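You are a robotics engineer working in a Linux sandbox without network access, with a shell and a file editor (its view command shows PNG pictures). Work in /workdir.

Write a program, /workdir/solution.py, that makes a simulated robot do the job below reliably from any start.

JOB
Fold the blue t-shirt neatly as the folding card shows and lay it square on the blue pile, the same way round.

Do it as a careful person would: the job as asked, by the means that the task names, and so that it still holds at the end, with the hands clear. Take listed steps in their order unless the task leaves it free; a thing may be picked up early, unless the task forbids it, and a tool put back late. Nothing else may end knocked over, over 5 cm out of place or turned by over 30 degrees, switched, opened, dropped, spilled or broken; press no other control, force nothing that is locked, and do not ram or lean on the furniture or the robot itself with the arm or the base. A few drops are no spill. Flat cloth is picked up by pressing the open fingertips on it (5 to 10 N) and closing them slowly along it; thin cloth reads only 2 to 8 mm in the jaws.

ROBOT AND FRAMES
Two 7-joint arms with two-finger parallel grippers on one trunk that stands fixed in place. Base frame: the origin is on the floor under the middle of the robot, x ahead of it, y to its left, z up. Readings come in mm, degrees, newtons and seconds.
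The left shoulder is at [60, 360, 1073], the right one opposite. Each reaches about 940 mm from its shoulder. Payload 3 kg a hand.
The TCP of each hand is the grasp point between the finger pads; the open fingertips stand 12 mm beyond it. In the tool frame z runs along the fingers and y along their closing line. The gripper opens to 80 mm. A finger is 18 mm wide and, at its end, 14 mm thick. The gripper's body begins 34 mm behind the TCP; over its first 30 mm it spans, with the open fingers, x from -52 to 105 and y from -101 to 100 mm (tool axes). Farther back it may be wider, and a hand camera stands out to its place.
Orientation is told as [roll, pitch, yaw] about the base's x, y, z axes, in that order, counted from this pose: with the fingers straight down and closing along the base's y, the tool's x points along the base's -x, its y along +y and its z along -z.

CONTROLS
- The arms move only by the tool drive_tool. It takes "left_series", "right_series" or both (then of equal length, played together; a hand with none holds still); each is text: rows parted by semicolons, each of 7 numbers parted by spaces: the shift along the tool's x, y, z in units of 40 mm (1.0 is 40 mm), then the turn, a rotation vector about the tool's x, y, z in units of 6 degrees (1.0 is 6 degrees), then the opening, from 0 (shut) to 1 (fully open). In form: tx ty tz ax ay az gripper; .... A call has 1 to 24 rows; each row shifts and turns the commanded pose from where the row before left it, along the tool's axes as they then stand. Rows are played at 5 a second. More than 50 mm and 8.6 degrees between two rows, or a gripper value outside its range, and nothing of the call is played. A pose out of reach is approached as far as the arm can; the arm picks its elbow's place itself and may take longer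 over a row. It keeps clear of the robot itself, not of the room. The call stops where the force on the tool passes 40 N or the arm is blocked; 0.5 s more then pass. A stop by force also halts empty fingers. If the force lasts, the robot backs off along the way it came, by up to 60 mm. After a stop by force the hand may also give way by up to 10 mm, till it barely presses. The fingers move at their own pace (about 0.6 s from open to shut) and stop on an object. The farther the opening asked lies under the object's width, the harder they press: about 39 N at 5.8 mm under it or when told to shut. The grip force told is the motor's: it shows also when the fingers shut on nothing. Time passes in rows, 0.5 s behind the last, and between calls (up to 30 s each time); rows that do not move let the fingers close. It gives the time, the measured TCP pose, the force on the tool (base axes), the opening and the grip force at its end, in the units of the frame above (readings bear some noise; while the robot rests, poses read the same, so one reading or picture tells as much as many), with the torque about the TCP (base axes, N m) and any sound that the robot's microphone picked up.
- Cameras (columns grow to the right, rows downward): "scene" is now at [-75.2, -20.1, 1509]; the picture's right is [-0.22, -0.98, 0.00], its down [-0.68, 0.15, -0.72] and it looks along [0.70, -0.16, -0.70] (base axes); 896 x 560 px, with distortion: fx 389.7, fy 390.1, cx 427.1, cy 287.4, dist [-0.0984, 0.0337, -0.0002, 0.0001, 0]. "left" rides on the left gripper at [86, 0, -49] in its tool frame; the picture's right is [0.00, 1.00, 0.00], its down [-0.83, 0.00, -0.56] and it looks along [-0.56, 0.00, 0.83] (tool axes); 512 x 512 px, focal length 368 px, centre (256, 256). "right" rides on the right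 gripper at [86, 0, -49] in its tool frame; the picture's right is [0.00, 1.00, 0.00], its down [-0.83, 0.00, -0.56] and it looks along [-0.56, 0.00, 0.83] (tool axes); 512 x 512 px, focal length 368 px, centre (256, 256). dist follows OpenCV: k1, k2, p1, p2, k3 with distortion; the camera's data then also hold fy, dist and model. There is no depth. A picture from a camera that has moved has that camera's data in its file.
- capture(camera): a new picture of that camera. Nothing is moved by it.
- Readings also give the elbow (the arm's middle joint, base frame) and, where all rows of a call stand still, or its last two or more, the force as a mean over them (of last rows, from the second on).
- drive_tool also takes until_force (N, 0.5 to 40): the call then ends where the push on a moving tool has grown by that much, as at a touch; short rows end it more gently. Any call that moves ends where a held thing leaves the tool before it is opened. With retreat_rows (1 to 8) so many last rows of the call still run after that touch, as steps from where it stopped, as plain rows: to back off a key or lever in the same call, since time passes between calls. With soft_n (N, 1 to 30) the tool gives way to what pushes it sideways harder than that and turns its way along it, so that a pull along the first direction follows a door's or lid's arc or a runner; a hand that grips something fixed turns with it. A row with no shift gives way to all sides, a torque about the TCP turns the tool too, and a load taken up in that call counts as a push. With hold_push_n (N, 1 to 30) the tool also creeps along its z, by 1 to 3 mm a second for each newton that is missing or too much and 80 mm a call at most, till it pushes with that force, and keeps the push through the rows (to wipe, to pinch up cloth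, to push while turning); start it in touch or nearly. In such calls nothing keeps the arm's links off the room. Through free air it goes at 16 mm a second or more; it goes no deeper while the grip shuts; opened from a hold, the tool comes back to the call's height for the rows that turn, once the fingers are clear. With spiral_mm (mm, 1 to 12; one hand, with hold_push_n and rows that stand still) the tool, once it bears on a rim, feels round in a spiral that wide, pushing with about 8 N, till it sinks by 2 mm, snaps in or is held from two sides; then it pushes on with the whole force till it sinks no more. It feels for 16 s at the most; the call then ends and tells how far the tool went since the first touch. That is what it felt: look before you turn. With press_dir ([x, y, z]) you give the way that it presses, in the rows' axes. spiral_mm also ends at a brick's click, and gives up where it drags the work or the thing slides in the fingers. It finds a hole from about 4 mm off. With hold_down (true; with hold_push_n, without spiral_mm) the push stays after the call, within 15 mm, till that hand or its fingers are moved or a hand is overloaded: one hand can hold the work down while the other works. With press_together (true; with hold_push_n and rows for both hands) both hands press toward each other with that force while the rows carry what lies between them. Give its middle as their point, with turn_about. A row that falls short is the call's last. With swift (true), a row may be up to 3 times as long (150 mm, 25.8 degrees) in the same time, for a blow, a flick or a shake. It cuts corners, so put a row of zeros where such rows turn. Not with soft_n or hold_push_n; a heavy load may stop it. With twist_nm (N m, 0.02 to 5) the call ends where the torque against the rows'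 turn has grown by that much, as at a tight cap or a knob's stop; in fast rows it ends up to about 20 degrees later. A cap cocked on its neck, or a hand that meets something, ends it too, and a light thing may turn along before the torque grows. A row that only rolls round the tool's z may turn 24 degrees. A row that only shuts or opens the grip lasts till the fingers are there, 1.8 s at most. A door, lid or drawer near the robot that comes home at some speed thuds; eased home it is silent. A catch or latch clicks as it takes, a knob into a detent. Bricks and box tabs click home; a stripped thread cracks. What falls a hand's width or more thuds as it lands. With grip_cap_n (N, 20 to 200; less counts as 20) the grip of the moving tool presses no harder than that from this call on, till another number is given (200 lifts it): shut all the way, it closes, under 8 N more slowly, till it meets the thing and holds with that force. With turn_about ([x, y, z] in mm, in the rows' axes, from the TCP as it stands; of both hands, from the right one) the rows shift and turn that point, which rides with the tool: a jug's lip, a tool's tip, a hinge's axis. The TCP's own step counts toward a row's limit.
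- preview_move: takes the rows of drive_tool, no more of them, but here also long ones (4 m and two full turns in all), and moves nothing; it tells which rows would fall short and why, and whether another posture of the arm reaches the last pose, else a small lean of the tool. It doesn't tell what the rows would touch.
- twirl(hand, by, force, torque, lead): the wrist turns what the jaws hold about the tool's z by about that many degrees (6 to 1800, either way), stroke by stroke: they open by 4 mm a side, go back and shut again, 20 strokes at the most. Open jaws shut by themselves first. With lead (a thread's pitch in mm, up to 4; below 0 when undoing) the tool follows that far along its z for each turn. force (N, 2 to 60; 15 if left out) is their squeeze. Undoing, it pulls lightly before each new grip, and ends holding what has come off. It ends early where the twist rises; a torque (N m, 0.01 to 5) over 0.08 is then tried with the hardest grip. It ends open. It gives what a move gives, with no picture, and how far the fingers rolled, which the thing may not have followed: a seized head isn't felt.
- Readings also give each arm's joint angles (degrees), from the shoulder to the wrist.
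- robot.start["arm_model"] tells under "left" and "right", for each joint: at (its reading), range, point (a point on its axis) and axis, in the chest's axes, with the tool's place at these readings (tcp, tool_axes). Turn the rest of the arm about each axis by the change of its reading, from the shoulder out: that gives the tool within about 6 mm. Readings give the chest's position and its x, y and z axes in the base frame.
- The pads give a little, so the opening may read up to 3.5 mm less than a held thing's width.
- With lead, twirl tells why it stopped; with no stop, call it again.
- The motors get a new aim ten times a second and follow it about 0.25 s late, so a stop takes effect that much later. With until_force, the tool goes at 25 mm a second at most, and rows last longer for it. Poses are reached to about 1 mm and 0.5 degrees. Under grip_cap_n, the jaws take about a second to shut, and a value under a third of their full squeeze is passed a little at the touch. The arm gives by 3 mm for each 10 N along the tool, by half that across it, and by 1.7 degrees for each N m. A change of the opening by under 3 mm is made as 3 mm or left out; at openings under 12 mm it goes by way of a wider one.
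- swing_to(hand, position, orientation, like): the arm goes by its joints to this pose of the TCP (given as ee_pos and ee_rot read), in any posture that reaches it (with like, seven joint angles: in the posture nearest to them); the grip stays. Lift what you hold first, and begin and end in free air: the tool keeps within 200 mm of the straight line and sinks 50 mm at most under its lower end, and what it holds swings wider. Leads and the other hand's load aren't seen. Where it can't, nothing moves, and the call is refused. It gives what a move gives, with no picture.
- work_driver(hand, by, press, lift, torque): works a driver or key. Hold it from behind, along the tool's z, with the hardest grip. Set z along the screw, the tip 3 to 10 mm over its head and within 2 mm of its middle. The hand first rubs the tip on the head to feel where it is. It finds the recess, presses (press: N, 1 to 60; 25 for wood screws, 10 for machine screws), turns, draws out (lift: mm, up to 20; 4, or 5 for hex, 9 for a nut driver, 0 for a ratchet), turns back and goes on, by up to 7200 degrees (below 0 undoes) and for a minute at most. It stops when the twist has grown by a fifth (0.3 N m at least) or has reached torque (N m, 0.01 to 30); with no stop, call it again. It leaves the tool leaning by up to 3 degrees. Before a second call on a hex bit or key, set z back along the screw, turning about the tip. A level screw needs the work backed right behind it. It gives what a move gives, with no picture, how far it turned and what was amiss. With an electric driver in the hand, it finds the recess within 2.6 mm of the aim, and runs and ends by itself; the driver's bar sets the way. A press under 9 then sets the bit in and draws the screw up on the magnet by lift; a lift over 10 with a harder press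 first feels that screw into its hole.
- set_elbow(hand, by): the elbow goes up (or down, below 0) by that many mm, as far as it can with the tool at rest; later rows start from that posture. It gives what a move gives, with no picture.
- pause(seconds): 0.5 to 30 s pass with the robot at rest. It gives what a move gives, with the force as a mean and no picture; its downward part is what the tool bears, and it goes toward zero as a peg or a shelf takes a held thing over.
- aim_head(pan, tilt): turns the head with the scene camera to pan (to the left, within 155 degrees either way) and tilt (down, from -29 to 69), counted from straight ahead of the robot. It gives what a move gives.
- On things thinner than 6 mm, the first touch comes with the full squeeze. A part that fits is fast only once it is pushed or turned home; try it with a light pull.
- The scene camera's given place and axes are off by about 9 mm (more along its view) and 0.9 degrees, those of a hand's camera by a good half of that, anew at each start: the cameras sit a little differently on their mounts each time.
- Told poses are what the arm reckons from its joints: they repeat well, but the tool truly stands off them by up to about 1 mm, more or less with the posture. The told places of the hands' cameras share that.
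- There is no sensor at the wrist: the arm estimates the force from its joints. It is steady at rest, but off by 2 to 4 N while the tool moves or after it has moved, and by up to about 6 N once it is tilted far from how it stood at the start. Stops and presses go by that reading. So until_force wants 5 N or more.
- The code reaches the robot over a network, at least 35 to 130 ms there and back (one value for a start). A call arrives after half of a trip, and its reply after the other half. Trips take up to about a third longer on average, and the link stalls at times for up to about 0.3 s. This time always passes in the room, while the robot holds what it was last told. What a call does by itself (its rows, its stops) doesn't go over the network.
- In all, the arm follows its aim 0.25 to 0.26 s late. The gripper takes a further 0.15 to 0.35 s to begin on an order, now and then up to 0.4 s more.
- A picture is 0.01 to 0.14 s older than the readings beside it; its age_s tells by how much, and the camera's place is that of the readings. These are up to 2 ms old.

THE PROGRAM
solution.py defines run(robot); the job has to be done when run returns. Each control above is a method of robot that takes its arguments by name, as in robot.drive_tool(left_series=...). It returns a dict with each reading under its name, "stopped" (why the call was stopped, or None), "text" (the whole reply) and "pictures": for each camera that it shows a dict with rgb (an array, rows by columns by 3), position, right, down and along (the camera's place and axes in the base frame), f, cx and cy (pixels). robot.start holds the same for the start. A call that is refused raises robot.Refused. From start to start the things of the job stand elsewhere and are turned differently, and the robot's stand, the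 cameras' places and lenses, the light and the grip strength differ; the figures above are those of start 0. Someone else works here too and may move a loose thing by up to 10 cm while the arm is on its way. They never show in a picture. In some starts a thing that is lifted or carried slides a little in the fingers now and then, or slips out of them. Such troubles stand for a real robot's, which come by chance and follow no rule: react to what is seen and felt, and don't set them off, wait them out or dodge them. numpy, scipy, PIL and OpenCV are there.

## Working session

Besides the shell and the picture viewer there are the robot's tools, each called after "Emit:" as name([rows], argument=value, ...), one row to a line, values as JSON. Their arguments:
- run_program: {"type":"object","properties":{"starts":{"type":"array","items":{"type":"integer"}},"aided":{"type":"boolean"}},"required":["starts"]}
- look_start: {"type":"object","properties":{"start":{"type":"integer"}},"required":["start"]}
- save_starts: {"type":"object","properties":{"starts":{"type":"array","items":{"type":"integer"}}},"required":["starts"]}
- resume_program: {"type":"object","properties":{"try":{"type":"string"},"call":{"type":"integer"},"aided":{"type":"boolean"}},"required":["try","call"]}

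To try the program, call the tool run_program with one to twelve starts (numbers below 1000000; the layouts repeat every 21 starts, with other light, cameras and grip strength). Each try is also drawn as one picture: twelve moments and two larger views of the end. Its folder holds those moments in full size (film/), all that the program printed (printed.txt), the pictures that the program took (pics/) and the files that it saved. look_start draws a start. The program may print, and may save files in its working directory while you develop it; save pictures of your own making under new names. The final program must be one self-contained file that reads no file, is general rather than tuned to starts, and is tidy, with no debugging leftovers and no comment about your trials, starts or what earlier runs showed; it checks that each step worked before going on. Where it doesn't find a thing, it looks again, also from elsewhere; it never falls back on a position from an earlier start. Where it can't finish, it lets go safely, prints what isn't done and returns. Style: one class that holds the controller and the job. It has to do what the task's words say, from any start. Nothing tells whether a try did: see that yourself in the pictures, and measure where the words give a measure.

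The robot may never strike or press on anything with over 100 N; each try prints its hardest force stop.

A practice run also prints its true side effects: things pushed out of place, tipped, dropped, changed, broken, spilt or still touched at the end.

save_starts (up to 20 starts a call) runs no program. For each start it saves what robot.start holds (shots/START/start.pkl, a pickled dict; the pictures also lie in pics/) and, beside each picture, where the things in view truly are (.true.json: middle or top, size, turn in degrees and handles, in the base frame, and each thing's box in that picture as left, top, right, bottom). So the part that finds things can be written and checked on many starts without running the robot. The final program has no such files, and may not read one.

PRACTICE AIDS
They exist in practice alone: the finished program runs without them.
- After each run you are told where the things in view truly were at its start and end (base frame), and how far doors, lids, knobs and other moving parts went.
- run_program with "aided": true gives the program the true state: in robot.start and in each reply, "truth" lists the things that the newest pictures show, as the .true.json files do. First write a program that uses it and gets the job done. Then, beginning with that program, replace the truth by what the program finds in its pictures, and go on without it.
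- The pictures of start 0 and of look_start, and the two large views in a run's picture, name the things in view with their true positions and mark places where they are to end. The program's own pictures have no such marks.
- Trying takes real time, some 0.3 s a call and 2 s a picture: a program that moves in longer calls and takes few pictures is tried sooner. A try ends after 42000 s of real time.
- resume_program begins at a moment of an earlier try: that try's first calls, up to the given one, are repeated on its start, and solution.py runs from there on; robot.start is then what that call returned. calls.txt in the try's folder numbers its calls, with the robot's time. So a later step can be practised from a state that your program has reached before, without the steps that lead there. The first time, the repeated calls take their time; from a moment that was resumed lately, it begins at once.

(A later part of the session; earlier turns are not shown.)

Emit:
run_program(starts=[0,1,2,3,4,5,6,7,8,9,10,11], aided=true)

```text
start 0: the program ran to its end; ended at 101 s after 59 calls; force stops 0; side effects: gown pile was pushed out of place; picture: runs/028_start0/film.png
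truly, at the start (base frame, mm): blue t-shirt middle [755.0, -169.0, 755.0], its own corners (two of the hem, then the upper outer ends) [[814.0, 105.0, 755.0], [786.0, 92.0, 742.0], [859.0, -56.0, 771.0], [624.0, -208.0, 751.0]], the middle of its top edge [786.0, -319.0, 747.0], 32% lying open
truly, at the end (base frame, mm): blue t-shirt middle [755.0, -169.0, 755.0], its own corners (two of the hem, then the upper outer ends) [[814.0, 105.0, 755.0], [786.0, 92.0, 742.0], [859.0, -56.0, 771.0], [624.0, -208.0, 751.0]], the middle of its top edge [786.0, -319.0, 747.0], 32% lying open; folded blue t-shirt middle [771.0, -831.0, 769.0], turned -85.0 degrees; folded blue t-shirt middle [778.0, -832.0, 749.0], turned -87.0 degrees

start 1: the program ran to its end; ended at 115 s after 83 calls; force stops 4, the hardest at 50 N; side effects: gown pile was pushed out of place; gown pile was pushed out of place; picture: runs/028_start1/film.png
truly, at the start (base frame, mm): blue t-shirt middle [750.0, -189.0, 755.0], its own corners (two of the hem, then the upper outer ends) [[829.0, 80.0, 755.0], [800.0, 69.0, 742.0], [863.0, -84.0, 771.0], [617.0, -219.0, 751.0]], the middle of its top edge [770.0, -341.0, 747.0], 32% lying open
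truly, at the end (base frame, mm): blue t-shirt middle [750.0, -189.0, 755.0], its own corners (two of the hem, then the upper outer ends) [[829.0, 80.0, 755.0], [800.0, 69.0, 742.0], [863.0, -84.0, 771.0], [617.0, -219.0, 751.0]], the middle of its top edge [770.0, -341.0, 747.0], 32% lying open; folded blue t-shirt middle [722.0, -797.0, 769.0], turned -89.0 degrees; folded blue t-shirt middle [647.0, -801.0, 700.0], turned -90.0 degrees

start 2: the program ran to its end; ended at 91 s after 59 calls; force stops 0; side effects: gown pile was pushed out of place; picture: runs/028_start2/film.png
truly, at the start (base frame, mm): blue t-shirt middle [661.0, -207.0, 755.0], its own corners (two of the hem, then the upper outer ends) [[732.0, 64.0, 755.0], [703.0, 53.0, 742.0], [770.0, -99.0, 771.0], [528.0, -241.0, 751.0]], the middle of its top edge [685.0, -358.0, 747.0], 32% lying open
truly, at the end (base frame, mm): blue t-shirt middle [661.0, -207.0, 755.0], its own corners (two of the hem, then the upper outer ends) [[732.0, 64.0, 755.0], [703.0, 53.0, 742.0], [770.0, -99.0, 771.0], [528.0, -241.0, 751.0]], the middle of its top edge [685.0, -358.0, 747.0], 32% lying open; folded blue t-shirt middle [720.0, -843.0, 769.0], turned -85.0 degrees; folded blue t-shirt middle [725.0, -842.0, 749.0], turned -87.0 degrees; folding card middle [1025.0, -736.0, 879.0], turned -88.0 degrees

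start 3: the program ran to its end; ended at 127 s after 83 calls; force stops 4, the hardest at 56 N; side effects: gown pile was pushed out of place; gown pile was pushed out of place; picture: runs/028_start3/film.png
truly, at the start (base frame, mm): blue t-shirt middle [777.0, -188.0, 755.0], its own corners (two of the hem, then the upper outer ends) [[853.0, 82.0, 755.0], [824.0, 71.0, 742.0], [888.0, -82.0, 771.0], [644.0, -219.0, 751.0]], the middle of its top edge [799.0, -340.0, 747.0], 32% lying open
truly, at the end (base frame, mm): blue t-shirt middle [777.0, -188.0, 755.0], its own corners (two of the hem, then the upper outer ends) [[853.0, 82.0, 755.0], [824.0, 71.0, 742.0], [888.0, -82.0, 771.0], [644.0, -219.0, 751.0]], the middle of its top edge [799.0, -340.0, 747.0], 32% lying open; folded blue t-shirt middle [725.0, -801.0, 770.0], turned -88.0 degrees; folded blue t-shirt middle [647.0, -806.0, 705.0], turned -90.0 degrees

start 4: the program ran to its end; ended at 123 s after 83 calls; force stops 4, the hardest at 52 N; side effects: gown pile was pushed out of place; gown pile was pushed out of place; picture: runs/028_start4/film.png
truly, at the start (base frame, mm): blue t-shirt middle [745.0, -171.0, 755.0], its own corners (two of the hem, then the upper outer ends) [[781.0, 108.0, 755.0], [754.0, 93.0, 742.0], [840.0, -49.0, 771.0], [618.0, -220.0, 751.0]], the middle of its top edge [788.0, -317.0, 747.0], 32% lying open
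truly, at the end (base frame, mm): blue t-shirt middle [745.0, -171.0, 755.0], its own corners (two of the hem, then the upper outer ends) [[781.0, 108.0, 755.0], [754.0, 93.0, 742.0], [840.0, -49.0, 771.0], [618.0, -220.0, 751.0]], the middle of its top edge [788.0, -317.0, 747.0], 32% lying open; folded blue t-shirt middle [721.0, -830.0, 769.0], turned -86.0 degrees; folded blue t-shirt middle [651.0, -848.0, 700.0], turned -90.0 degrees

start 5: the program ran to its end; ended at 94 s after 61 calls; force stops 0; side effects: gown pile was pushed out of place; picture: runs/028_start5/film.png
truly, at the start (base frame, mm): blue t-shirt middle [717.0, -244.0, 755.0], its own corners (two of the hem, then the upper outer ends) [[774.0, 31.0, 755.0], [746.0, 18.0, 742.0], [821.0, -130.0, 771.0], [587.0, -285.0, 751.0]], the middle of its top edge [749.0, -394.0, 747.0], 32% lying open
truly, at the end (base frame, mm): blue t-shirt middle [717.0, -244.0, 755.0], its own corners (two of the hem, then the upper outer ends) [[774.0, 31.0, 755.0], [746.0, 18.0, 742.0], [821.0, -130.0, 771.0], [587.0, -285.0, 751.0]], the middle of its top edge [749.0, -394.0, 747.0], 32% lying open; folded blue t-shirt middle [717.0, -833.0, 769.0], turned -87.0 degrees; folded blue t-shirt middle [724.0, -835.0, 749.0], turned -89.0 degrees

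start 6: the program ran to its end; ended at 123 s after 83 calls; force stops 4, the hardest at 60 N; side effects: gown pile was pushed out of place; gown pile was pushed out of place; picture: runs/028_start6/film.png
truly, at the start (base frame, mm): blue t-shirt middle [779.0, -184.0, 755.0], its own corners (two of the hem, then the upper outer ends) [[844.0, 89.0, 755.0], [815.0, 77.0, 742.0], [885.0, -73.0, 771.0], [647.0, -221.0, 751.0]], the middle of its top edge [806.0, -335.0, 747.0], 32% lying open
truly, at the end (base frame, mm): blue t-shirt middle [779.0, -184.0, 755.0], its own corners (two of the hem, then the upper outer ends) [[844.0, 89.0, 755.0], [815.0, 77.0, 742.0], [885.0, -73.0, 771.0], [647.0, -221.0, 751.0]], the middle of its top edge [806.0, -335.0, 747.0], 32% lying open; folded blue t-shirt middle [724.0, -772.0, 769.0], turned -90.0 degrees; folded blue t-shirt middle [649.0, -771.0, 699.0], turned -90.0 degrees

start 7: the program ran to its end; ended at 93 s after 59 calls; force stops 0; side effects: gown pile was pushed out of place; picture: runs/028_start7/film.png
truly, at the start (base frame, mm): blue t-shirt middle [676.0, -253.0, 755.0], its own corners (two of the hem, then the upper outer ends) [[750.0, 17.0, 755.0], [721.0, 6.0, 742.0], [786.0, -146.0, 771.0], [543.0, -285.0, 751.0]], the middle of its top edge [698.0, -404.0, 747.0], 32% lying open
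truly, at the end (base frame, mm): blue t-shirt middle [676.0, -253.0, 755.0], its own corners (two of the hem, then the upper outer ends) [[750.0, 17.0, 755.0], [721.0, 6.0, 742.0], [786.0, -146.0, 771.0], [543.0, -285.0, 751.0]], the middle of its top edge [698.0, -404.0, 747.0], 32% lying open; folded blue t-shirt middle [728.0, -833.0, 769.0], turned -87.0 degrees; folded blue t-shirt middle [735.0, -834.0, 749.0], turned -89.0 degrees

start 8: the program ran to its end; ended at 126 s after 86 calls; force stops 4, the hardest at 49 N; side effects: gown pile was pushed out of place; gown pile was pushed out of place; picture: runs/028_start8/film.png
truly, at the start (base frame, mm): blue t-shirt middle [745.0, -171.0, 755.0], its own corners (two of the hem, then the upper outer ends) [[782.0, 107.0, 755.0], [755.0, 92.0, 742.0], [840.0, -50.0, 771.0], [618.0, -221.0, 751.0]], the middle of its top edge [788.0, -318.0, 747.0], 32% lying open
truly, at the end (base frame, mm): blue t-shirt middle [745.0, -171.0, 755.0], its own corners (two of the hem, then the upper outer ends) [[782.0, 107.0, 755.0], [755.0, 92.0, 742.0], [840.0, -50.0, 771.0], [618.0, -221.0, 751.0]], the middle of its top edge [788.0, -318.0, 747.0], 32% lying open; folded blue t-shirt middle [735.0, -792.0, 769.0], turned -89.0 degrees; folded blue t-shirt middle [644.0, -793.0, 701.0], turned -90.0 degrees

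start 9: the program ran to its end; ended at 99 s after 59 calls; force stops 0; side effects: gown pile was pushed out of place; picture: runs/028_start9/film.png
truly, at the start (base frame, mm): blue t-shirt middle [729.0, -206.0, 755.0], its own corners (two of the hem, then the upper outer ends) [[778.0, 71.0, 755.0], [750.0, 57.0, 742.0], [829.0, -89.0, 771.0], [599.0, -249.0, 751.0]], the middle of its top edge [765.0, -354.0, 747.0], 32% lying open
truly, at the end (base frame, mm): blue t-shirt middle [729.0, -206.0, 755.0], its own corners (two of the hem, then the upper outer ends) [[778.0, 71.0, 755.0], [750.0, 57.0, 742.0], [829.0, -89.0, 771.0], [599.0, -249.0, 751.0]], the middle of its top edge [765.0, -354.0, 747.0], 32% lying open; folded blue t-shirt middle [764.0, -874.0, 769.0], turned -85.0 degrees; folded blue t-shirt middle [770.0, -873.0, 749.0], turned -87.0 degrees

start 10: the program ran to its end; ended at 106 s after 68 calls; force stops 1, the hardest at 40 N; side effects: gown pile was pushed out of place; picture: runs/028_start10/film.png
truly, at the start (base frame, mm): blue t-shirt middle [760.0, -206.0, 755.0], its own corners (two of the hem, then the upper outer ends) [[842.0, 62.0, 755.0], [813.0, 52.0, 742.0], [874.0, -102.0, 771.0], [626.0, -234.0, 751.0]], the middle of its top edge [778.0, -358.0, 747.0], 32% lying open; folded blue t-shirt middle [710.0, -654.0, 769.0], turned -89.0 degrees; folded blue t-shirt middle [716.0, -662.0, 749.0], turned -91.0 degrees
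truly, at the end (base frame, mm): blue t-shirt middle [760.0, -206.0, 755.0], its own corners (two of the hem, then the upper outer ends) [[842.0, 62.0, 755.0], [813.0, 52.0, 742.0], [874.0, -102.0, 771.0], [626.0, -234.0, 751.0]], the middle of its top edge [778.0, -358.0, 747.0], 32% lying open; folded blue t-shirt middle [723.0, -781.0, 769.0], turned -88.0 degrees; folded blue t-shirt middle [730.0, -783.0, 749.0], turned -90.0 degrees

start 11: the program ran to its end; ended at 99 s after 59 calls; force stops 0; side effects: gown pile was pushed out of place; picture: runs/028_start11/film.png
truly, at the start (base frame, mm): blue t-shirt middle [711.0, -231.0, 755.0], its own corners (two of the hem, then the upper outer ends) [[756.0, 47.0, 755.0], [729.0, 32.0, 742.0], [809.0, -112.0, 771.0], [582.0, -276.0, 751.0]], the middle of its top edge [749.0, -378.0, 747.0], 32% lying open
truly, at the end (base frame, mm): blue t-shirt middle [711.0, -231.0, 755.0], its own corners (two of the hem, then the upper outer ends) [[756.0, 47.0, 755.0], [729.0, 32.0, 742.0], [809.0, -112.0, 771.0], [582.0, -276.0, 751.0]], the middle of its top edge [749.0, -378.0, 747.0], 32% lying open; folded blue t-shirt middle [763.0, -831.0, 769.0], turned -83.0 degrees; folded blue t-shirt middle [768.0, -827.0, 749.0], turned -85.0 degrees
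```

```bash
cd /workdir; for k in 1 3 4 0 10; do echo "-- $k"; grep -E "STOP|SHORT|beside|pushed|dragged|home|found \(\(\(|== return|== fetch" runs/028_start$k/log.txt | sed -e 's/ own\[.*top[0-9]*//; s/L\[[^]]*\] w[0-9.]* //; s/J\[[^]]*\]/J/; s/ box[^ ]*//' | cut -c1-230; done
```

```text
-- 1
33 dragged t60.4 R[631,-706,787] w78.8 J[-24,44,-8,98,10,38,-82] F[10,4,16] folded blue [631,-706,767]/-90.0 folded blue [637,-714,749]/-92.0 @05:08
   SHORT call 34 {'right': ([631.0, -706.0, 887.0], [625.0, -707.0, 871.0])} None
38 == fetch_pile t63.7 R[616,-656,1112] w79.6 J[-14,8,-10,106,-22,59,-104] F[-1,-2,-2] folded blue [621,-706,769]/-88.0 folded blue [642,-712,702]/-91.0 @05:09
   found ((([ 777.7, -670.1]), -0.42440032958984375, 351.7681301036205, 283.184821444813), (([ 625.7, -707.7]), 2.8421380519866943, 352.27536696599253, 284.2952594205959))
home (array([ 777.7, -800.1]), -0.42440032958984375, 351.7681301036205, 283.184821444813)
45 beside t71.7 R[628,-540,757] w79.6 J[-9,38,-8,116,-32,25,-75] F[-1,2,-2] folded blue [621,-706,769]/-88.0 folded blue [642,-712,702]/-91.0 @05:09
46 pushed t73.6 R[625,-646,756] w79.6 J[-20,42,-7,109,-30,24,-86] F[-1,3,-2] folded blue [618,-796,769]/-90.0 folded blue [647,-801,702]/-91.0 @05:09
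53 beside t81.0 R[421,-794,757] w79.6 J[-46,35,-2,123,57,17,-102] F[0,0,-2] folded blue [618,-796,769]/-90.0 folded blue [647,-801,702]/-91.0 @05:09
   STOP call 54 drive_tool stopped in row 8 (right hand): the force on the tool passed its limit at 40 N (the readings are from after the stop); the commanded pose is now the me
   SHORT call 54 {'right': ([590.0, -796.0, 756.0], [528.0, -795.0, 756.0])} stopped in row 8 (right hand): the force on the tool passed its limit at 40 N (the readings are from after the stop); the commanded pose is now the measu
54 pushed t82.9 R[528,-795,756] w79.6 J[-36,43,-6,110,48,21,-84] F[-2,1,-1] folded blue [647,-799,704]/-90.0 folded blue [718,-796,769]/-90.0 @05:09
61 beside t91.3 R[515,-791,756] w79.6 J[-38,41,-4,112,48,19,-86] F[-2,-2,-4] folded blue [647,-799,703]/-90.0 folded blue [718,-796,769]/-90.0 @05:09
   STOP call 62 drive_tool stopped in row 4 (right hand): the force on the tool passed its limit at 50 N (the readings are from after the stop); the commanded pose is now the me
   SHORT call 62 {'right': ([590.0, -792.0, 756.0], [529.0, -792.0, 756.0])} stopped in row 4 (right hand): the force on the tool passed its limit at 50 N (the readings are from after the stop); the commanded pose is now the measu
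62 pushed t92.5 R[529,-792,756] w79.6 J[-36,42,-5,110,46,20,-82] F[-4,0,-2] folded blue [642,-800,702]/-90.0 folded blue [720,-797,770]/-89.0 @05:09
69 beside t100.1 R[518,-792,756] w79.6 J[-39,41,-3,112,48,19,-85] F[-1,-1,-3] folded blue [649,-800,701]/-90.0 folded blue [719,-797,769]/-89.0 @05:10
   STOP call 70 drive_tool stopped in row 4 (right hand): the force on the tool passed its limit at 41 N (the readings are from after the stop); the commanded pose is now the me
   SHORT call 70 {'right': ([590.0, -793.0, 756.0], [531.0, -793.0, 760.0])} stopped in row 4 (right hand): the force on the tool passed its limit at 41 N (the readings are from after the stop); the commanded pose is now the measu
70 pushed t101.3 R[531,-793,760] w79.6 J[-36,42,-5,110,45,21,-81] F[-3,2,0] folded blue [645,-800,707]/-90.0 folded blue [724,-797,770]/-89.0 @05:10
77 beside t109.8 R[515,-793,757] w79.6 J[-39,41,-3,112,47,18,-85] F[-1,-2,-2] folded blue [645,-801,707]/-90.0 folded blue [724,-797,770]/-89.0 @05:10
   STOP call 78 drive_tool stopped in row 4 (right hand): the force on the tool passed its limit at 48 N (the readings are from after the stop); the commanded pose is now the me
   SHORT call 78 {'right': ([590.0, -793.0, 756.0], [529.0, -795.0, 757.0])} stopped in row 4 (right hand): the force on the tool passed its limit at 48 N (the readings are from after the stop); the commanded pose is now the measu
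78 pushed t111.0 R[529,-795,757] w79.8 J[-38,42,-4,110,45,21,-80] F[-4,1,0] folded blue [643,-801,700]/-89.0 folded blue [723,-797,770]/-89.0 @05:10
-- 3
33 dragged t67.5 R[629,-707,788] w79.2 J[-34,44,2,98,-3,38,-75] F[6,2,16] folded blue [632,-704,767]/-89.0 folded blue [639,-711,749]/-91.0 @05:08
   SHORT call 34 {'right': ([629.0, -707.0, 888.0], [625.0, -708.0, 874.0])} None
38 == fetch_pile t70.7 R[616,-658,1111] w80.0 J[-28,8,5,105,-24,60,-102] F[-2,-1,-1] folded blue [622,-703,769]/-87.0 folded blue [646,-709,704]/-90.0 @05:08
   found ((([ 783.7, -673.5]), 0.8615257740020752, 352.6668950527054, 283.61455161013225), (([ 625.8, -707. ]), 3.6522226333618164, 355.0221930717317, 286.2684930610045))
home (array([ 783.7, -803.5]), 0.8615257740020752, 352.6668950527054, 283.61455161013225)
45 beside t80.4 R[624,-540,757] w80.0 J[-20,38,3,116,-45,27,-68] F[-2,1,1] folded blue [622,-703,769]/-87.0 folded blue [646,-709,704]/-90.0 @05:08
46 pushed t82.2 R[624,-653,756] w80.0 J[-30,42,3,108,-42,27,-81] F[1,1,1] folded blue [621,-802,769]/-88.0 folded blue [649,-805,701]/-90.0 @05:09
53 beside t90.0 R[423,-807,756] w80.0 J[-60,36,10,123,39,13,-91] F[-4,-2,0] folded blue [621,-802,769]/-88.0 folded blue [649,-805,701]/-90.0 @05:09
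   STOP call 54 drive_tool stopped in row 6 (right hand): the force on the tool passed its limit at 40 N (the readings are from after the stop); the commanded pose is now the me
   SHORT call 54 {'right': ([596.0, -805.0, 756.0], [528.0, -805.0, 756.0])} stopped in row 6 (right hand): the force on the tool passed its limit at 40 N (the readings are from after the stop); the commanded pose is now the measu
54 pushed t91.8 R[528,-805,756] w80.0 J[-47,43,4,109,33,19,-76] F[-4,0,2] folded blue [647,-805,701]/-90.0 folded blue [721,-800,769]/-88.0 @05:09
61 beside t101.1 R[514,-805,756] w80.0 J[-49,42,6,112,33,17,-77] F[-4,-1,-1] folded blue [647,-805,701]/-90.0 folded blue [721,-800,769]/-88.0 @05:09
   STOP call 62 drive_tool stopped in row 4 (right hand): the force on the tool passed its limit at 56 N (the readings are from after the stop); the commanded pose is now the me
   SHORT call 62 {'right': ([596.0, -803.0, 756.0], [528.0, -806.0, 755.0])} stopped in row 4 (right hand): the force on the tool passed its limit at 56 N (the readings are from after the stop); the commanded pose is now the measu
62 pushed t102.4 R[528,-806,755] w80.0 J[-47,43,4,110,32,18,-74] F[-7,-1,0] folded blue [653,-805,699]/-90.0 folded blue [722,-800,769]/-88.0 @05:09
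69 beside t110.6 R[518,-802,756] w80.0 J[-50,42,7,112,32,16,-77] F[-4,1,0] folded blue [652,-805,699]/-90.0 folded blue [722,-800,769]/-88.0 @05:09
   STOP call 70 drive_tool stopped in row 4 (right hand): the force on the tool passed its limit at 44 N (the readings are from after the stop); the commanded pose is now the me
   SHORT call 70 {'right': ([596.0, -802.0, 756.0], [528.0, -804.0, 755.0])} stopped in row 4 (right hand): the force on the tool passed its limit at 44 N (the readings are from after the stop); the commanded pose is now the measu
70 pushed t111.9 R[528,-804,755] w80.0 J[-48,43,5,110,31,18,-72] F[-7,0,3] folded blue [654,-806,697]/-90.0 folded blue [722,-801,769]/-88.0 @05:09
77 beside t120.1 R[520,-803,756] w80.0 J[-51,42,7,112,31,16,-75] F[-3,0,2] folded blue [652,-806,699]/-90.0 folded blue [722,-801,769]/-88.0 @05:10
   STOP call 78 drive_tool stopped in row 4 (right hand): the force on the tool passed its limit at 50 N (the readings are from after the stop); the commanded pose is now the me
   SHORT call 78 {'right': ([596.0, -802.0, 756.0], [530.0, -804.0, 759.0])} stopped in row 4 (right hand): the force on the tool passed its limit at 50 N (the readings are from after the stop); the commanded pose is now the measu
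78 pushed t121.5 R[530,-804,759] w79.6 J[-48,43,5,110,29,17,-72] F[-7,1,1] folded blue [647,-806,705]/-90.0 folded blue [725,-801,770]/-88.0 @05:10
-- 4
33 dragged t62.6 R[631,-733,788] w79.0 J[-27,46,-7,94,8,40,-83] F[10,2,18] folded blue [635,-726,767]/-86.0 folded blue [640,-729,749]/-88.0 @05:08
   SHORT call 34 {'right': ([631.0, -733.0, 888.0], [626.0, -732.0, 872.0])} None
38 == fetch_pile t66.1 R[617,-682,1112] w79.7 J[-18,10,-8,103,-22,59,-106] F[0,-1,-1] folded blue [622,-726,769]/-87.0 folded blue [643,-732,708]/-90.0 @05:08
   found ((([ 767.9, -701.5]), 4.666858196258545, 350.06004587140774, 283.16013335954267), (([ 623.7, -732.4]), 3.5486817359924316, 355.45666161446064, 285.62182989121663))
home (array([ 767.9, -831.5]), 4.666858196258545, 350.06004587140774, 283.16013335954267)
45 beside t76.3 R[609,-566,757] w79.7 J[-13,37,-8,119,-36,20,-80] F[0,1,-2] folded blue [622,-726,769]/-87.0 folded blue [643,-732,708]/-90.0 @05:08
46 pushed t78.2 R[620,-690,756] w79.7 J[-26,44,-5,107,-32,23,-94] F[0,1,-1] folded blue [622,-839,769]/-87.0 folded blue [645,-845,705]/-90.0 @05:08
53 beside t85.9 R[422,-861,756] w79.7 J[-55,40,1,113,42,23,-97] F[0,-1,-3] folded blue [622,-839,769]/-87.0 folded blue [645,-845,705]/-90.0 @05:09
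   STOP call 54 drive_tool stopped in row 6 (right hand): the force on the tool passed its limit at 40 N (the readings are from after the stop); the commanded pose is now the me
   SHORT call 54 {'right': ([582.0, -849.0, 756.0], [525.0, -854.0, 756.0])} stopped in row 6 (right hand): the force on the tool passed its limit at 40 N (the readings are from after the stop); the commanded pose is now the measu
54 pushed t87.7 R[525,-854,756] w79.7 J[-45,47,-2,100,36,27,-82] F[-1,-1,-1] folded blue [644,-845,703]/-90.0 folded blue [713,-827,769]/-86.0 @05:09
61 beside t95.5 R[507,-853,756] w79.7 J[-48,46,0,103,35,25,-84] F[-1,-2,-1] folded blue [644,-845,702]/-90.0 folded blue [713,-827,769]/-86.0 @05:09
   STOP call 62 drive_tool stopped in row 4 (right hand): the force on the tool passed its limit at 52 N (the readings are from after the stop); the commanded pose is now the me
   SHORT call 62 {'right': ([582.0, -848.0, 756.0], [528.0, -855.0, 756.0])} stopped in row 4 (right hand): the force on the tool passed its limit at 52 N (the readings are from after the stop); the commanded pose is now the measu
62 pushed t96.8 R[528,-855,756] w79.4 J[-46,47,-1,100,35,24,-79] F[-4,0,0] folded blue [636,-846,704]/-90.0 folded blue [720,-828,770]/-86.0 @05:09
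69 beside t105.7 R[508,-856,756] w79.7 J[-50,46,2,103,34,24,-83] F[1,-2,-2] folded blue [647,-846,703]/-90.0 folded blue [720,-827,769]/-86.0 @05:09
   STOP call 70 drive_tool stopped in row 4 (right hand): the force on the tool passed its limit at 41 N (the readings are from after the stop); the commanded pose is now the me
   SHORT call 70 {'right': ([582.0, -849.0, 756.0], [527.0, -855.0, 755.0])} stopped in row 4 (right hand): the force on the tool passed its limit at 41 N (the readings are from after the stop); the commanded pose is now the measu
70 pushed t107.1 R[527,-855,755] w79.4 J[-47,47,0,100,34,24,-79] F[-1,0,0] folded blue [653,-848,700]/-90.0 folded blue [719,-829,770]/-86.0 @05:09
77 beside t116.1 R[510,-857,756] w79.7 J[-50,46,2,102,32,24,-82] F[1,0,-2] folded blue [651,-848,700]/-90.0 folded blue [719,-829,769]/-86.0 @05:10
   STOP call 78 drive_tool stopped in row 4 (right hand): the force on the tool passed its limit at 48 N (the readings are from after the stop); the commanded pose is now the me
   SHORT call 78 {'right': ([582.0, -851.0, 756.0], [528.0, -857.0, 757.0])} stopped in row 4 (right hand): the force on the tool passed its limit at 48 N (the readings are from after the stop); the commanded pose is now the measu
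78 pushed t117.4 R[528,-857,757] w79.4 J[-48,47,1,100,32,24,-77] F[-2,0,-1] folded blue [640,-848,701]/-90.0 folded blue [721,-830,769]/-86.0 @05:10
-- 0
33 dragged t67.6 R[631,-707,788] w79.4 J[-33,44,2,98,-1,38,-76] F[9,0,16] folded blue [644,-704,767]/-86.0 folded blue [650,-709,749]/-89.0 @05:08
   SHORT call 34 {'right': ([631.0, -707.0, 888.0], [625.0, -707.0, 874.0])} None
38 == fetch_pile t72.5 R[616,-657,1113] w80.2 J[-26,8,4,105,-24,60,-102] F[0,-1,0] folded blue [644,-704,769]/-86.0 folded blue [650,-709,749]/-89.0 @05:08
   found ((([ 762.9, -706. ]), 3.5763344764709473, 356.2423922762051, 283.6340671215338), (([ 638.3, -711.3]), 4.666858196258545, 352.8873757068068, 283.07877135313515))
home (array([ 762.9, -836. ]), 3.5763344764709473, 356.2423922762051, 283.6340671215338)
45 beside t81.9 R[628,-544,757] w80.2 J[-19,38,2,115,-43,26,-72] F[1,0,-1] folded blue [644,-704,769]/-86.0 folded blue [650,-709,749]/-89.0 @05:08
46 pushed t84.9 R[638,-690,756] w80.2 J[-31,46,2,102,-39,27,-89] F[1,0,0] folded blue [655,-838,769]/-86.0 folded blue [660,-839,749]/-87.0 @05:09
53 beside t93.8 R[447,-856,756] w80.2 J[-60,42,8,112,30,20,-86] F[0,0,0] folded blue [660,-839,749]/-87.0 folded blue [655,-838,769]/-86.0 @05:09
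54 pushed t95.9 R[572,-849,758] w80.2 J[-47,50,3,94,25,25,-71] F[-2,-1,4] folded blue [778,-832,749]/-87.0 folded blue [771,-831,769]/-85.0 @05:09
59 == return_pile t100.9 R[747,-776,1112] w80.2 J[-28,49,2,43,-22,79,-114] F[0,-2,-1] folded blue [771,-831,769]/-85.0 folded blue [778,-832,749]/-87.0 @05:09
-- 10
   STOP call 33 drive_tool stopped in row 4 (right hand): the force on the tool passed its limit at 40 N (the readings are from after the stop); the commanded pose is now the me
33 dragged t67.0 R[689,-668,788] w79.4 J[-33,49,8,89,-8,43,-66] F[-2,-1,6] folded blue [691,-665,768]/-88.0 folded blue [698,-672,749]/-91.0 folding card[1043,-763,879]/-99.0 @05:08
42 dragged t76.0 R[605,-708,787] w79.1 J[-41,41,9,104,-9,36,-72] F[8,2,13] folded blue [603,-705,767]/-88.0 folded blue [610,-711,749]/-91.0 folding card[1043,-763,879]/-99.0 @05:09
   SHORT call 43 {'right': ([605.0, -708.0, 887.0], [599.0, -708.0, 875.0])} None
47 == fetch_pile t79.5 R[589,-658,1113] w79.4 J[-37,4,13,111,-25,59,-102] F[-1,-1,0] folded blue [603,-705,769]/-88.0 folded blue [610,-711,749]/-91.0 @05:09
   found ((([ 712., -655.]), 0.0, 355.0, 283.0), (([ 604.4, -707.4]), 1.7714698314666748, 352.5942932955096, 283.3284437071294))
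home (array([ 712., -785.]), 0.0, 355.0, 283.0)
54 beside t89.5 R[604,-541,756] w79.4 J[-29,37,10,119,-46,27,-69] F[-1,0,0] folded blue [603,-705,769]/-88.0 folded blue [610,-711,749]/-91.0 @05:09
55 pushed t91.8 R[605,-631,756] w79.4 J[-36,40,10,113,-44,27,-80] F[-1,-1,0] folded blue [601,-783,769]/-89.0 folded blue [609,-786,749]/-91.0 @05:09
62 beside t100.0 R[402,-781,756] w79.4 J[-63,33,12,130,27,10,-79] F[-1,2,0] folded blue [611,-785,749]/-91.0 folded blue [603,-782,770]/-89.0 @05:09
63 pushed t101.8 R[523,-782,757] w79.7 J[-47,41,5,114,22,16,-64] F[-2,0,4] folded blue [730,-783,749]/-90.0 folded blue [723,-781,769]/-88.0 @05:10
68 == return_pile t106.2 R[696,-720,1112] w79.4 J[-31,28,8,78,-26,68,-106] F[0,-2,1] folded blue [723,-781,769]/-88.0 folded blue [730,-783,749]/-90.0 @05:10
```

View /workdir/runs/028_start1/film.png

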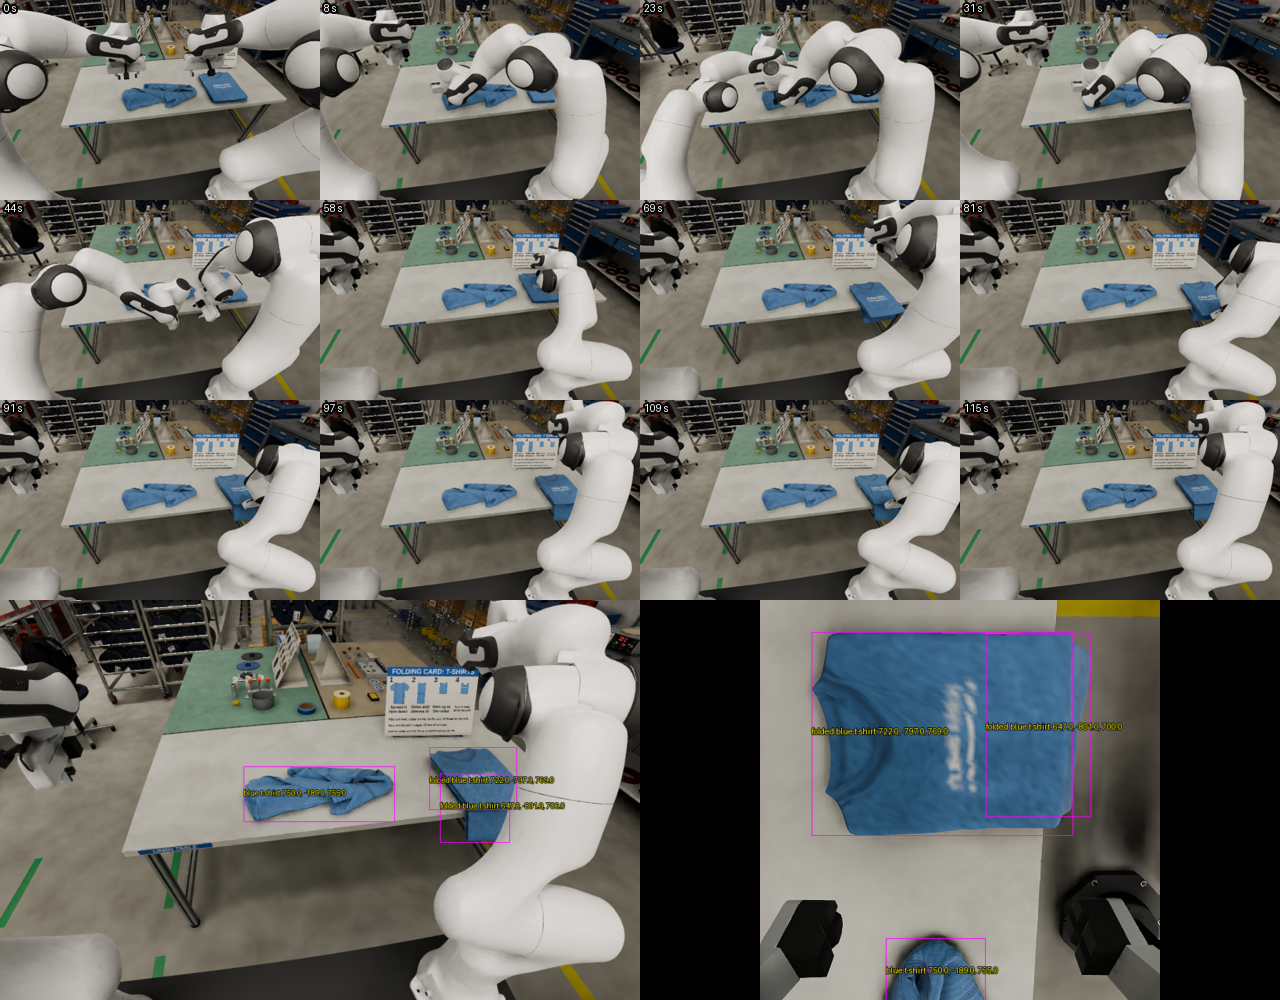

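```bash
cd /workdir; awk '/^#3[1-4] /{p=1} /^#35 /{p=0} p' runs/028_start1/texts.txt | cut -c1-260 | grep -v -E "^left|elbow|chest|head"; for k in 0 1 3 4; do grep -E "dragged t|== fetch|beside|pushed|== lay_on" runs/027_start$k/log.txt | grep -v "dragged back" | sed -e 's/ own\[.*top[0-9]*//; s/L\[[^]]*\] w[0-9.]* //; s/J\[[^@F]*\]//; s/ box[^ ]*//' | cut -c1-200; echo; done
```

```text
#31 drive_tool {'until_force': '6', 'right_series': '0.0243 0.0439 0.1767 -0.0332 0.0501 0.0332 1.0000; 0.0000 0.'}
time: 57.7
right_ee_pos: [777.8, -669.9, 791.2]
right_ee_rot: [0.2, 0.0, 45.2]
right_force: [-0.5, -0.5, -1.9]
right_moment: [0.08, -0.05, 0.04]
right_grip_width: 79.6
right_grip_force: 0.1
right_joint angles: [-18.8, 66.6, -8.3, 54.5, 8.9, 59.7, -71.9]
right joints allow a turn about the tool's z of: [200.0, -150.0]
stopped in row 4 (right hand): the force on the tool changed by as much as was asked; the commanded pose now lies on the row's line, as
#32 drive_tool {'hold_push_n': '14', 'right_series': '0.0000 0.0000 0.0000 0.0000 0.0000 0.0000 1.0000; 0.0000 0.0'}
time: 58.7
right_ee_pos: [778.3, -670.1, 787.8]
right_ee_rot: [0.0, 0.0, 45.2]
right_force: [-3.0, 0.5, 7.7]
right_mean force: [-2.7, 0.26, 5.81]
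right_moment: [0.12, 0.05, 0.06]
right_grip_width: 79.6
right_grip_force: 0.1
right_joint angles: [-18.9, 67.2, -8.2, 53.9, 8.9, 59.4, -71.8]
right joints allow a turn about the tool's z of: [200.0, -150.0]
#33 drive_tool {'hold_push_n': '14', 'right_series': '0.0840 0.0511 0.0000 0.0000 0.0000 0.0000 1.0000; 0.6555 0.3'}
time: 60.4
right_ee_pos: [630.9, -706.5, 787.2]
right_ee_rot: [0.0, -0.3, 45.0]
right_force: [9.7, 3.9, 16.3]
right_moment: [0.18, 0.51, -0.05]
right_grip_width: 78.8
right_grip_force: 0.1
right_joint angles: [-23.7, 44.1, -8.3, 98.0, 9.7, 38.5, -82.3]
right joints allow a turn about the tool's z of: [230.0, -160.0]
#34 drive_tool {'swift': 'True', 'right_series': '-0.0131 0.0000 -2.5000 0.0000 0.0000 0.0000 1.0000'}
time: 61.2
right_ee_pos: [625.0, -707.1, 871.1]
right_ee_rot: [0.2, 0.3, 44.9]
right_force: [0.9, -1.5, -2.6]
right_moment: [0.2, 0.08, 0.17]
right_grip_width: 79.6
right_grip_force: 0.0
right_joint angles: [-22.7, 34.1, -9.7, 100.8, 7.2, 45.9, -80.8]
right joints allow a turn about the tool's z of: [220.0, -160.0]
75 dragged t109.0 R[623,-222,788] w79.4  F[1,-5,14] folded blue [634,-235,767]/-86.0 folded blue [639,-241,749]/-89.0 @04:24
80 == fetch_pile t113.9 R[608,-171,1112] w79.8  F[1,1,0] folded blue [623,-236,769]/-87.0 folded blue [645,-243,706]/-90.0 @04:24
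97 == lay_on_pile t141.9 R[433,-365,927] w24.3  F[0,0,-1] folded blue [623,-236,769]/-87.0 folded blue [645,-243,705]/-90.0 @04:34
105 beside t152.6 R[572,-76,759] w80.2  F[0,-1,0] folded blue [623,-236,769]/-87.0 folded blue [645,-243,705]/-90.0 @04:35
106 pushed t154.7 R[598,-161,765] w80.2  F[1,0,0] folded blue [637,-316,705]/-91.0 folded blue [628,-317,770]/-90.0 @04:36
113 beside t163.7 R[576,-156,759] w80.2  F[1,-1,0] folded blue [639,-316,704]/-91.0 folded blue [627,-317,769]/-89.0 @04:37
114 pushed t165.2 R[587,-196,763] w80.2  F[1,0,0] folded blue [639,-347,703]/-91.0 folded blue [630,-351,769]/-89.0 @04:38
121 beside t172.6 R[576,-192,760] w80.2  F[1,0,0] folded blue [639,-347,703]/-91.0 folded blue [630,-351,769]/-89.0 @04:38
122 pushed t174.2 R[589,-234,764] w80.2  F[0,0,1] folded blue [639,-383,704]/-91.0 folded blue [631,-388,769]/-89.0 @04:39

76 dragged t106.9 R[630,-222,787] w79.0  F[1,-8,14] folded blue [635,-229,767]/-92.0 folded blue [643,-249,749]/-94.0 @04:26
81 == fetch_pile t110.5 R[612,-171,1113] w80.0  F[-1,-1,-2] folded blue [635,-229,769]/-92.0 folded blue [642,-249,749]/-94.0 @04:26
114 == lay_on_pile t154.3 R[440,-339,929] w24.4  F[-1,-1,-4] folded blue [635,-229,769]/-92.0 folded blue [642,-249,749]/-94.0 @04:40
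121 beside t162.1 R[585,-65,758] w79.6  F[-1,2,-2] folded blue [635,-229,769]/-92.0 folded blue [642,-249,749]/-94.0 @04:40
122 pushed t167.1 R[723,-514,765] w80.0  F[-1,6,8] folded blue [759,-679,749]/-98.0 folded blue [758,-670,769]/-95.0 @04:42

92 dragged t138.4 R[630,-221,787] w78.8  F[1,-6,13] folded blue [649,-247,767]/-87.0 folded blue [654,-254,749]/-89.0 @04:31
97 == fetch_pile t142.0 R[612,-171,1113] w80.0  F[-1,-3,-1] folded blue [648,-247,769]/-87.0 folded blue [654,-254,749]/-89.0 @04:32
147 == lay_on_pile t220.8 R[459,-342,926] w23.8  F[-6,0,1] folded blue [648,-247,769]/-87.0 folded blue [654,-254,749]/-89.0 @04:49
154 beside t229.4 R[600,-89,758] w79.6  F[0,-2,0] folded blue [648,-247,769]/-87.0 folded blue [654,-254,749]/-89.0 @04:50
155 pushed t234.2 R[736,-521,759] w79.6  F[0,-1,0] folded blue [730,-671,769]/-87.0 folded blue [732,-671,749]/-88.0 folding card[1137,-653,879]/-90.0 @04:51

76 dragged t116.7 R[630,-223,788] w79.0  F[5,-9,14] folded blue [635,-228,767]/-87.0 folded blue [640,-234,749]/-90.0 @04:26
81 == fetch_pile t121.5 R[610,-170,1112] w79.7  F[0,-1,0] folded blue [623,-227,769]/-87.0 folded blue [645,-234,706]/-90.0 @04:26
98 == lay_on_pile t150.1 R[433,-354,928] w23.7  F[0,-2,-3] folded blue [623,-227,769]/-87.0 folded blue [645,-234,706]/-90.0 @04:37
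105 beside t159.0 R[573,-65,760] w79.7  F[-1,1,-1] folded blue [623,-227,769]/-87.0 folded blue [645,-234,706]/-90.0 @04:37
106 pushed t161.0 R[595,-146,765] w79.7  F[0,-1,-1] folded blue [638,-302,705]/-91.0 folded blue [629,-302,770]/-89.0 @04:38
113 beside t168.2 R[586,-141,759] w79.7  F[-1,2,-2] folded blue [640,-301,703]/-91.0 folded blue [628,-302,769]/-89.0 @04:38
114 pushed t171.9 R[685,-444,767] w79.7  F[0,-2,1] folded blue [651,-602,709]/-116.0 folded blue [643,-614,769]/-114.0 @04:40
121 beside t179.2 R[624,-439,760] w79.7  F[1,2,0] folded blue [654,-606,705]/-114.0 folded blue [642,-618,769]/-112.0 @04:40
122 pushed t181.6 R[737,-521,758] w79.7  F[-1,1,-1] folded blue [632,-649,769]/-110.0 folded blue [646,-637,703]/-113.0 folding card[1115,-694,879]/-92.0 @04:41
```

```bash
cd /workdir; for k in 0 1 2 3 4 5 6 7 8 9 10 11; do awk '/== lay_on_pile/{exit} /STOP|SHORT|Failed|Error/{print FILENAME, $0}' runs/028_start$k/log.txt | cut -c1-200; done; for k in 0 1 2 5; do grep -E "pinch|lifted|carried|laid" runs/028_start$k/log.txt | sed -e 's/ own\[.*//; s/ w[0-9.]*//g' | cut -c1-150; echo; done
```

```text
5 pinch t9.2 L[747,285,1062] R[616,26,827] J[0,27,8,83,-4,71,-102][40,37,-8,109,-62,15,92]
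7 pinch t12.9 L[816,26,828] R[615,28,828] J[17,68,15,51,-24,52,-146][40,37,-7,109,-61,15,92]
8 lifted t17.7 L[818,371,1173] R[616,357,1171] J[-28,39,34,59,6,76,-180][48,50,6,54,-40,20,90] F[0,-1,-1][1,-1,-2]
9 laid t21.9 L[816,40,818] R[615,39,815] J[17,67,12,54,-20,50,-148][41,40,-7,107,-61,15,94]
16 pinch t36.4 L[748,286,1062] R[616,28,831] J[-18,30,31,83,-16,72,-95][57,40,-26,114,-33,0,76]
18 pinch t41.0 L[815,30,828] R[615,30,829] J[14,74,28,41,-41,64,-142][56,40,-25,114,-33,1,75]
19 lifted t44.2 L[816,82,1132] R[615,75,1129] J[-5,49,47,52,-28,71,-150][46,11,-8,107,-19,30,57] F[0,0,-2][0,0,-1]
20 carried t47.8 L[697,-127,1205] R[725,-326,1203] J[31,40,26,52,-52,75,-22][-2,17,-5,81,36,82,-111]
21 laid t51.2 L[456,-153,838] R[476,-354,837] J[27,43,34,98,-47,58,1][-6,9,0,149,65,38,-164]

5 pinch t9.4 L[747,285,1062] R[618,26,826] J[2,27,6,83,-3,71,-102][38,37,-5,109,-39,17,71]
7 pinch t13.2 L[816,26,826] R[615,26,827] J[18,68,12,51,-20,52,-147][50,38,-18,111,-50,11,86]
8 lifted t17.1 L[816,373,1173] R[615,359,1171] J[-24,40,29,55,10,80,-184][53,50,-1,54,-31,19,86] F[-3,-1,0][1,1,-4]
9 laid t20.6 L[816,40,817] R[615,41,814] J[18,66,10,54,-19,50,-148][51,41,-18,108,-49,11,86]
16 pinch t32.0 L[748,288,1062] R[617,28,830] J[-20,30,34,83,-17,72,-95][51,38,-16,113,-7,8,48]
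18 pinch t35.1 L[816,28,828] R[616,28,830] J[14,75,30,40,-43,65,-142][63,41,-29,116,-8,-1,55]
19 lifted t37.5 L[816,83,1130] R[615,75,1130] J[-9,51,52,54,-28,70,-152][63,12,-26,107,-10,29,51] F[-1,-1,-1][1,-2,-4]
20 carried t41.0 L[698,-126,1204] R[723,-326,1204] J[27,41,31,52,-50,74,-28][14,18,-25,81,41,84,-114]
21 laid t44.4 L[456,-154,839] R[476,-352,838] J[26,43,35,99,-47,58,2][15,10,-21,148,68,40,-165]

5 pinch t8.5 L[686,285,1062] R[582,27,826] J[14,15,-8,100,2,65,-105][21,36,16,108,-26,33,55]
7 pinch t11.4 L[756,25,824] R[580,25,826] J[23,60,5,62,-5,59,-152][36,34,-1,114,-46,18,78]
8 lifted t16.1 L[757,372,1174] R[578,359,1173] J[-17,35,14,56,17,96,-191][44,46,18,55,-28,34,74] F[0,2,0][1,-1,-3]
9 laid t20.3 L[757,41,817] R[579,41,815] J[22,59,4,65,-4,56,-154][35,36,2,112,-48,19,80]
16 pinch t34.2 L[686,288,1061] R[583,28,829] J[-15,16,24,101,-7,65,-99][32,34,4,112,-4,25,40]
18 pinch t37.1 L[757,30,828] R[579,27,828] J[12,64,26,57,-31,67,-141][52,34,-16,119,-17,6,58]
19 lifted t39.5 L[757,82,1131] R[579,75,1131] J[-7,45,44,56,-12,82,-157][45,8,-4,108,-8,37,49] F[1,0,-1][2,0,-1]
20 carried t43.6 L[691,-152,1205] R[678,-332,1203] J[18,33,30,69,-26,48,-49][12,3,-16,100,26,69,-98]
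21 laid t47.0 L[451,-129,840] R[431,-306,839] J[30,32,22,116,-39,29,-15][21,2,-10,158,87,19,-160]

5 pinch t8.6 L[698,286,1062] R[571,27,826] J[4,17,3,97,-1,66,-103][36,34,1,111,-10,30,45]
7 pinch t11.2 L[768,26,824] R[568,26,827] J[19,64,12,56,-12,62,-150][52,33,-16,118,-25,14,64]
8 lifted t15.4 L[767,371,1174] R[564,357,1175] J[-22,36,24,57,12,92,-190][52,43,6,57,-12,36,67] F[1,1,2][4,-1,0]
9 laid t18.9 L[769,39,817] R[569,40,816] J[19,63,10,58,-10,60,-152][51,36,-14,116,-28,14,68]
18 pinch t35.4 L[697,288,1064] R[572,28,828] J[-11,17,20,98,-6,66,-99][35,33,2,113,0,25,37]
20 pinch t39.0 L[768,28,827] R[566,28,829] J[15,68,23,49,-29,70,-144][54,33,-17,122,-12,6,54]
21 lifted t41.4 L[767,82,1130] R[568,75,1130] J[-7,44,42,58,-10,78,-159][47,7,-6,110,-6,38,48] F[2,0,0][2,0,0]
22 carried t45.1 L[672,-124,1204] R[697,-326,1205] J[18,26,29,79,-31,47,-34][12,10,-18,90,28,77,-108]
23 laid t49.2 L[430,-151,839] R[453,-349,838] J[32,34,24,113,-41,34,1][15,5,-15,155,68,27,-162]
```

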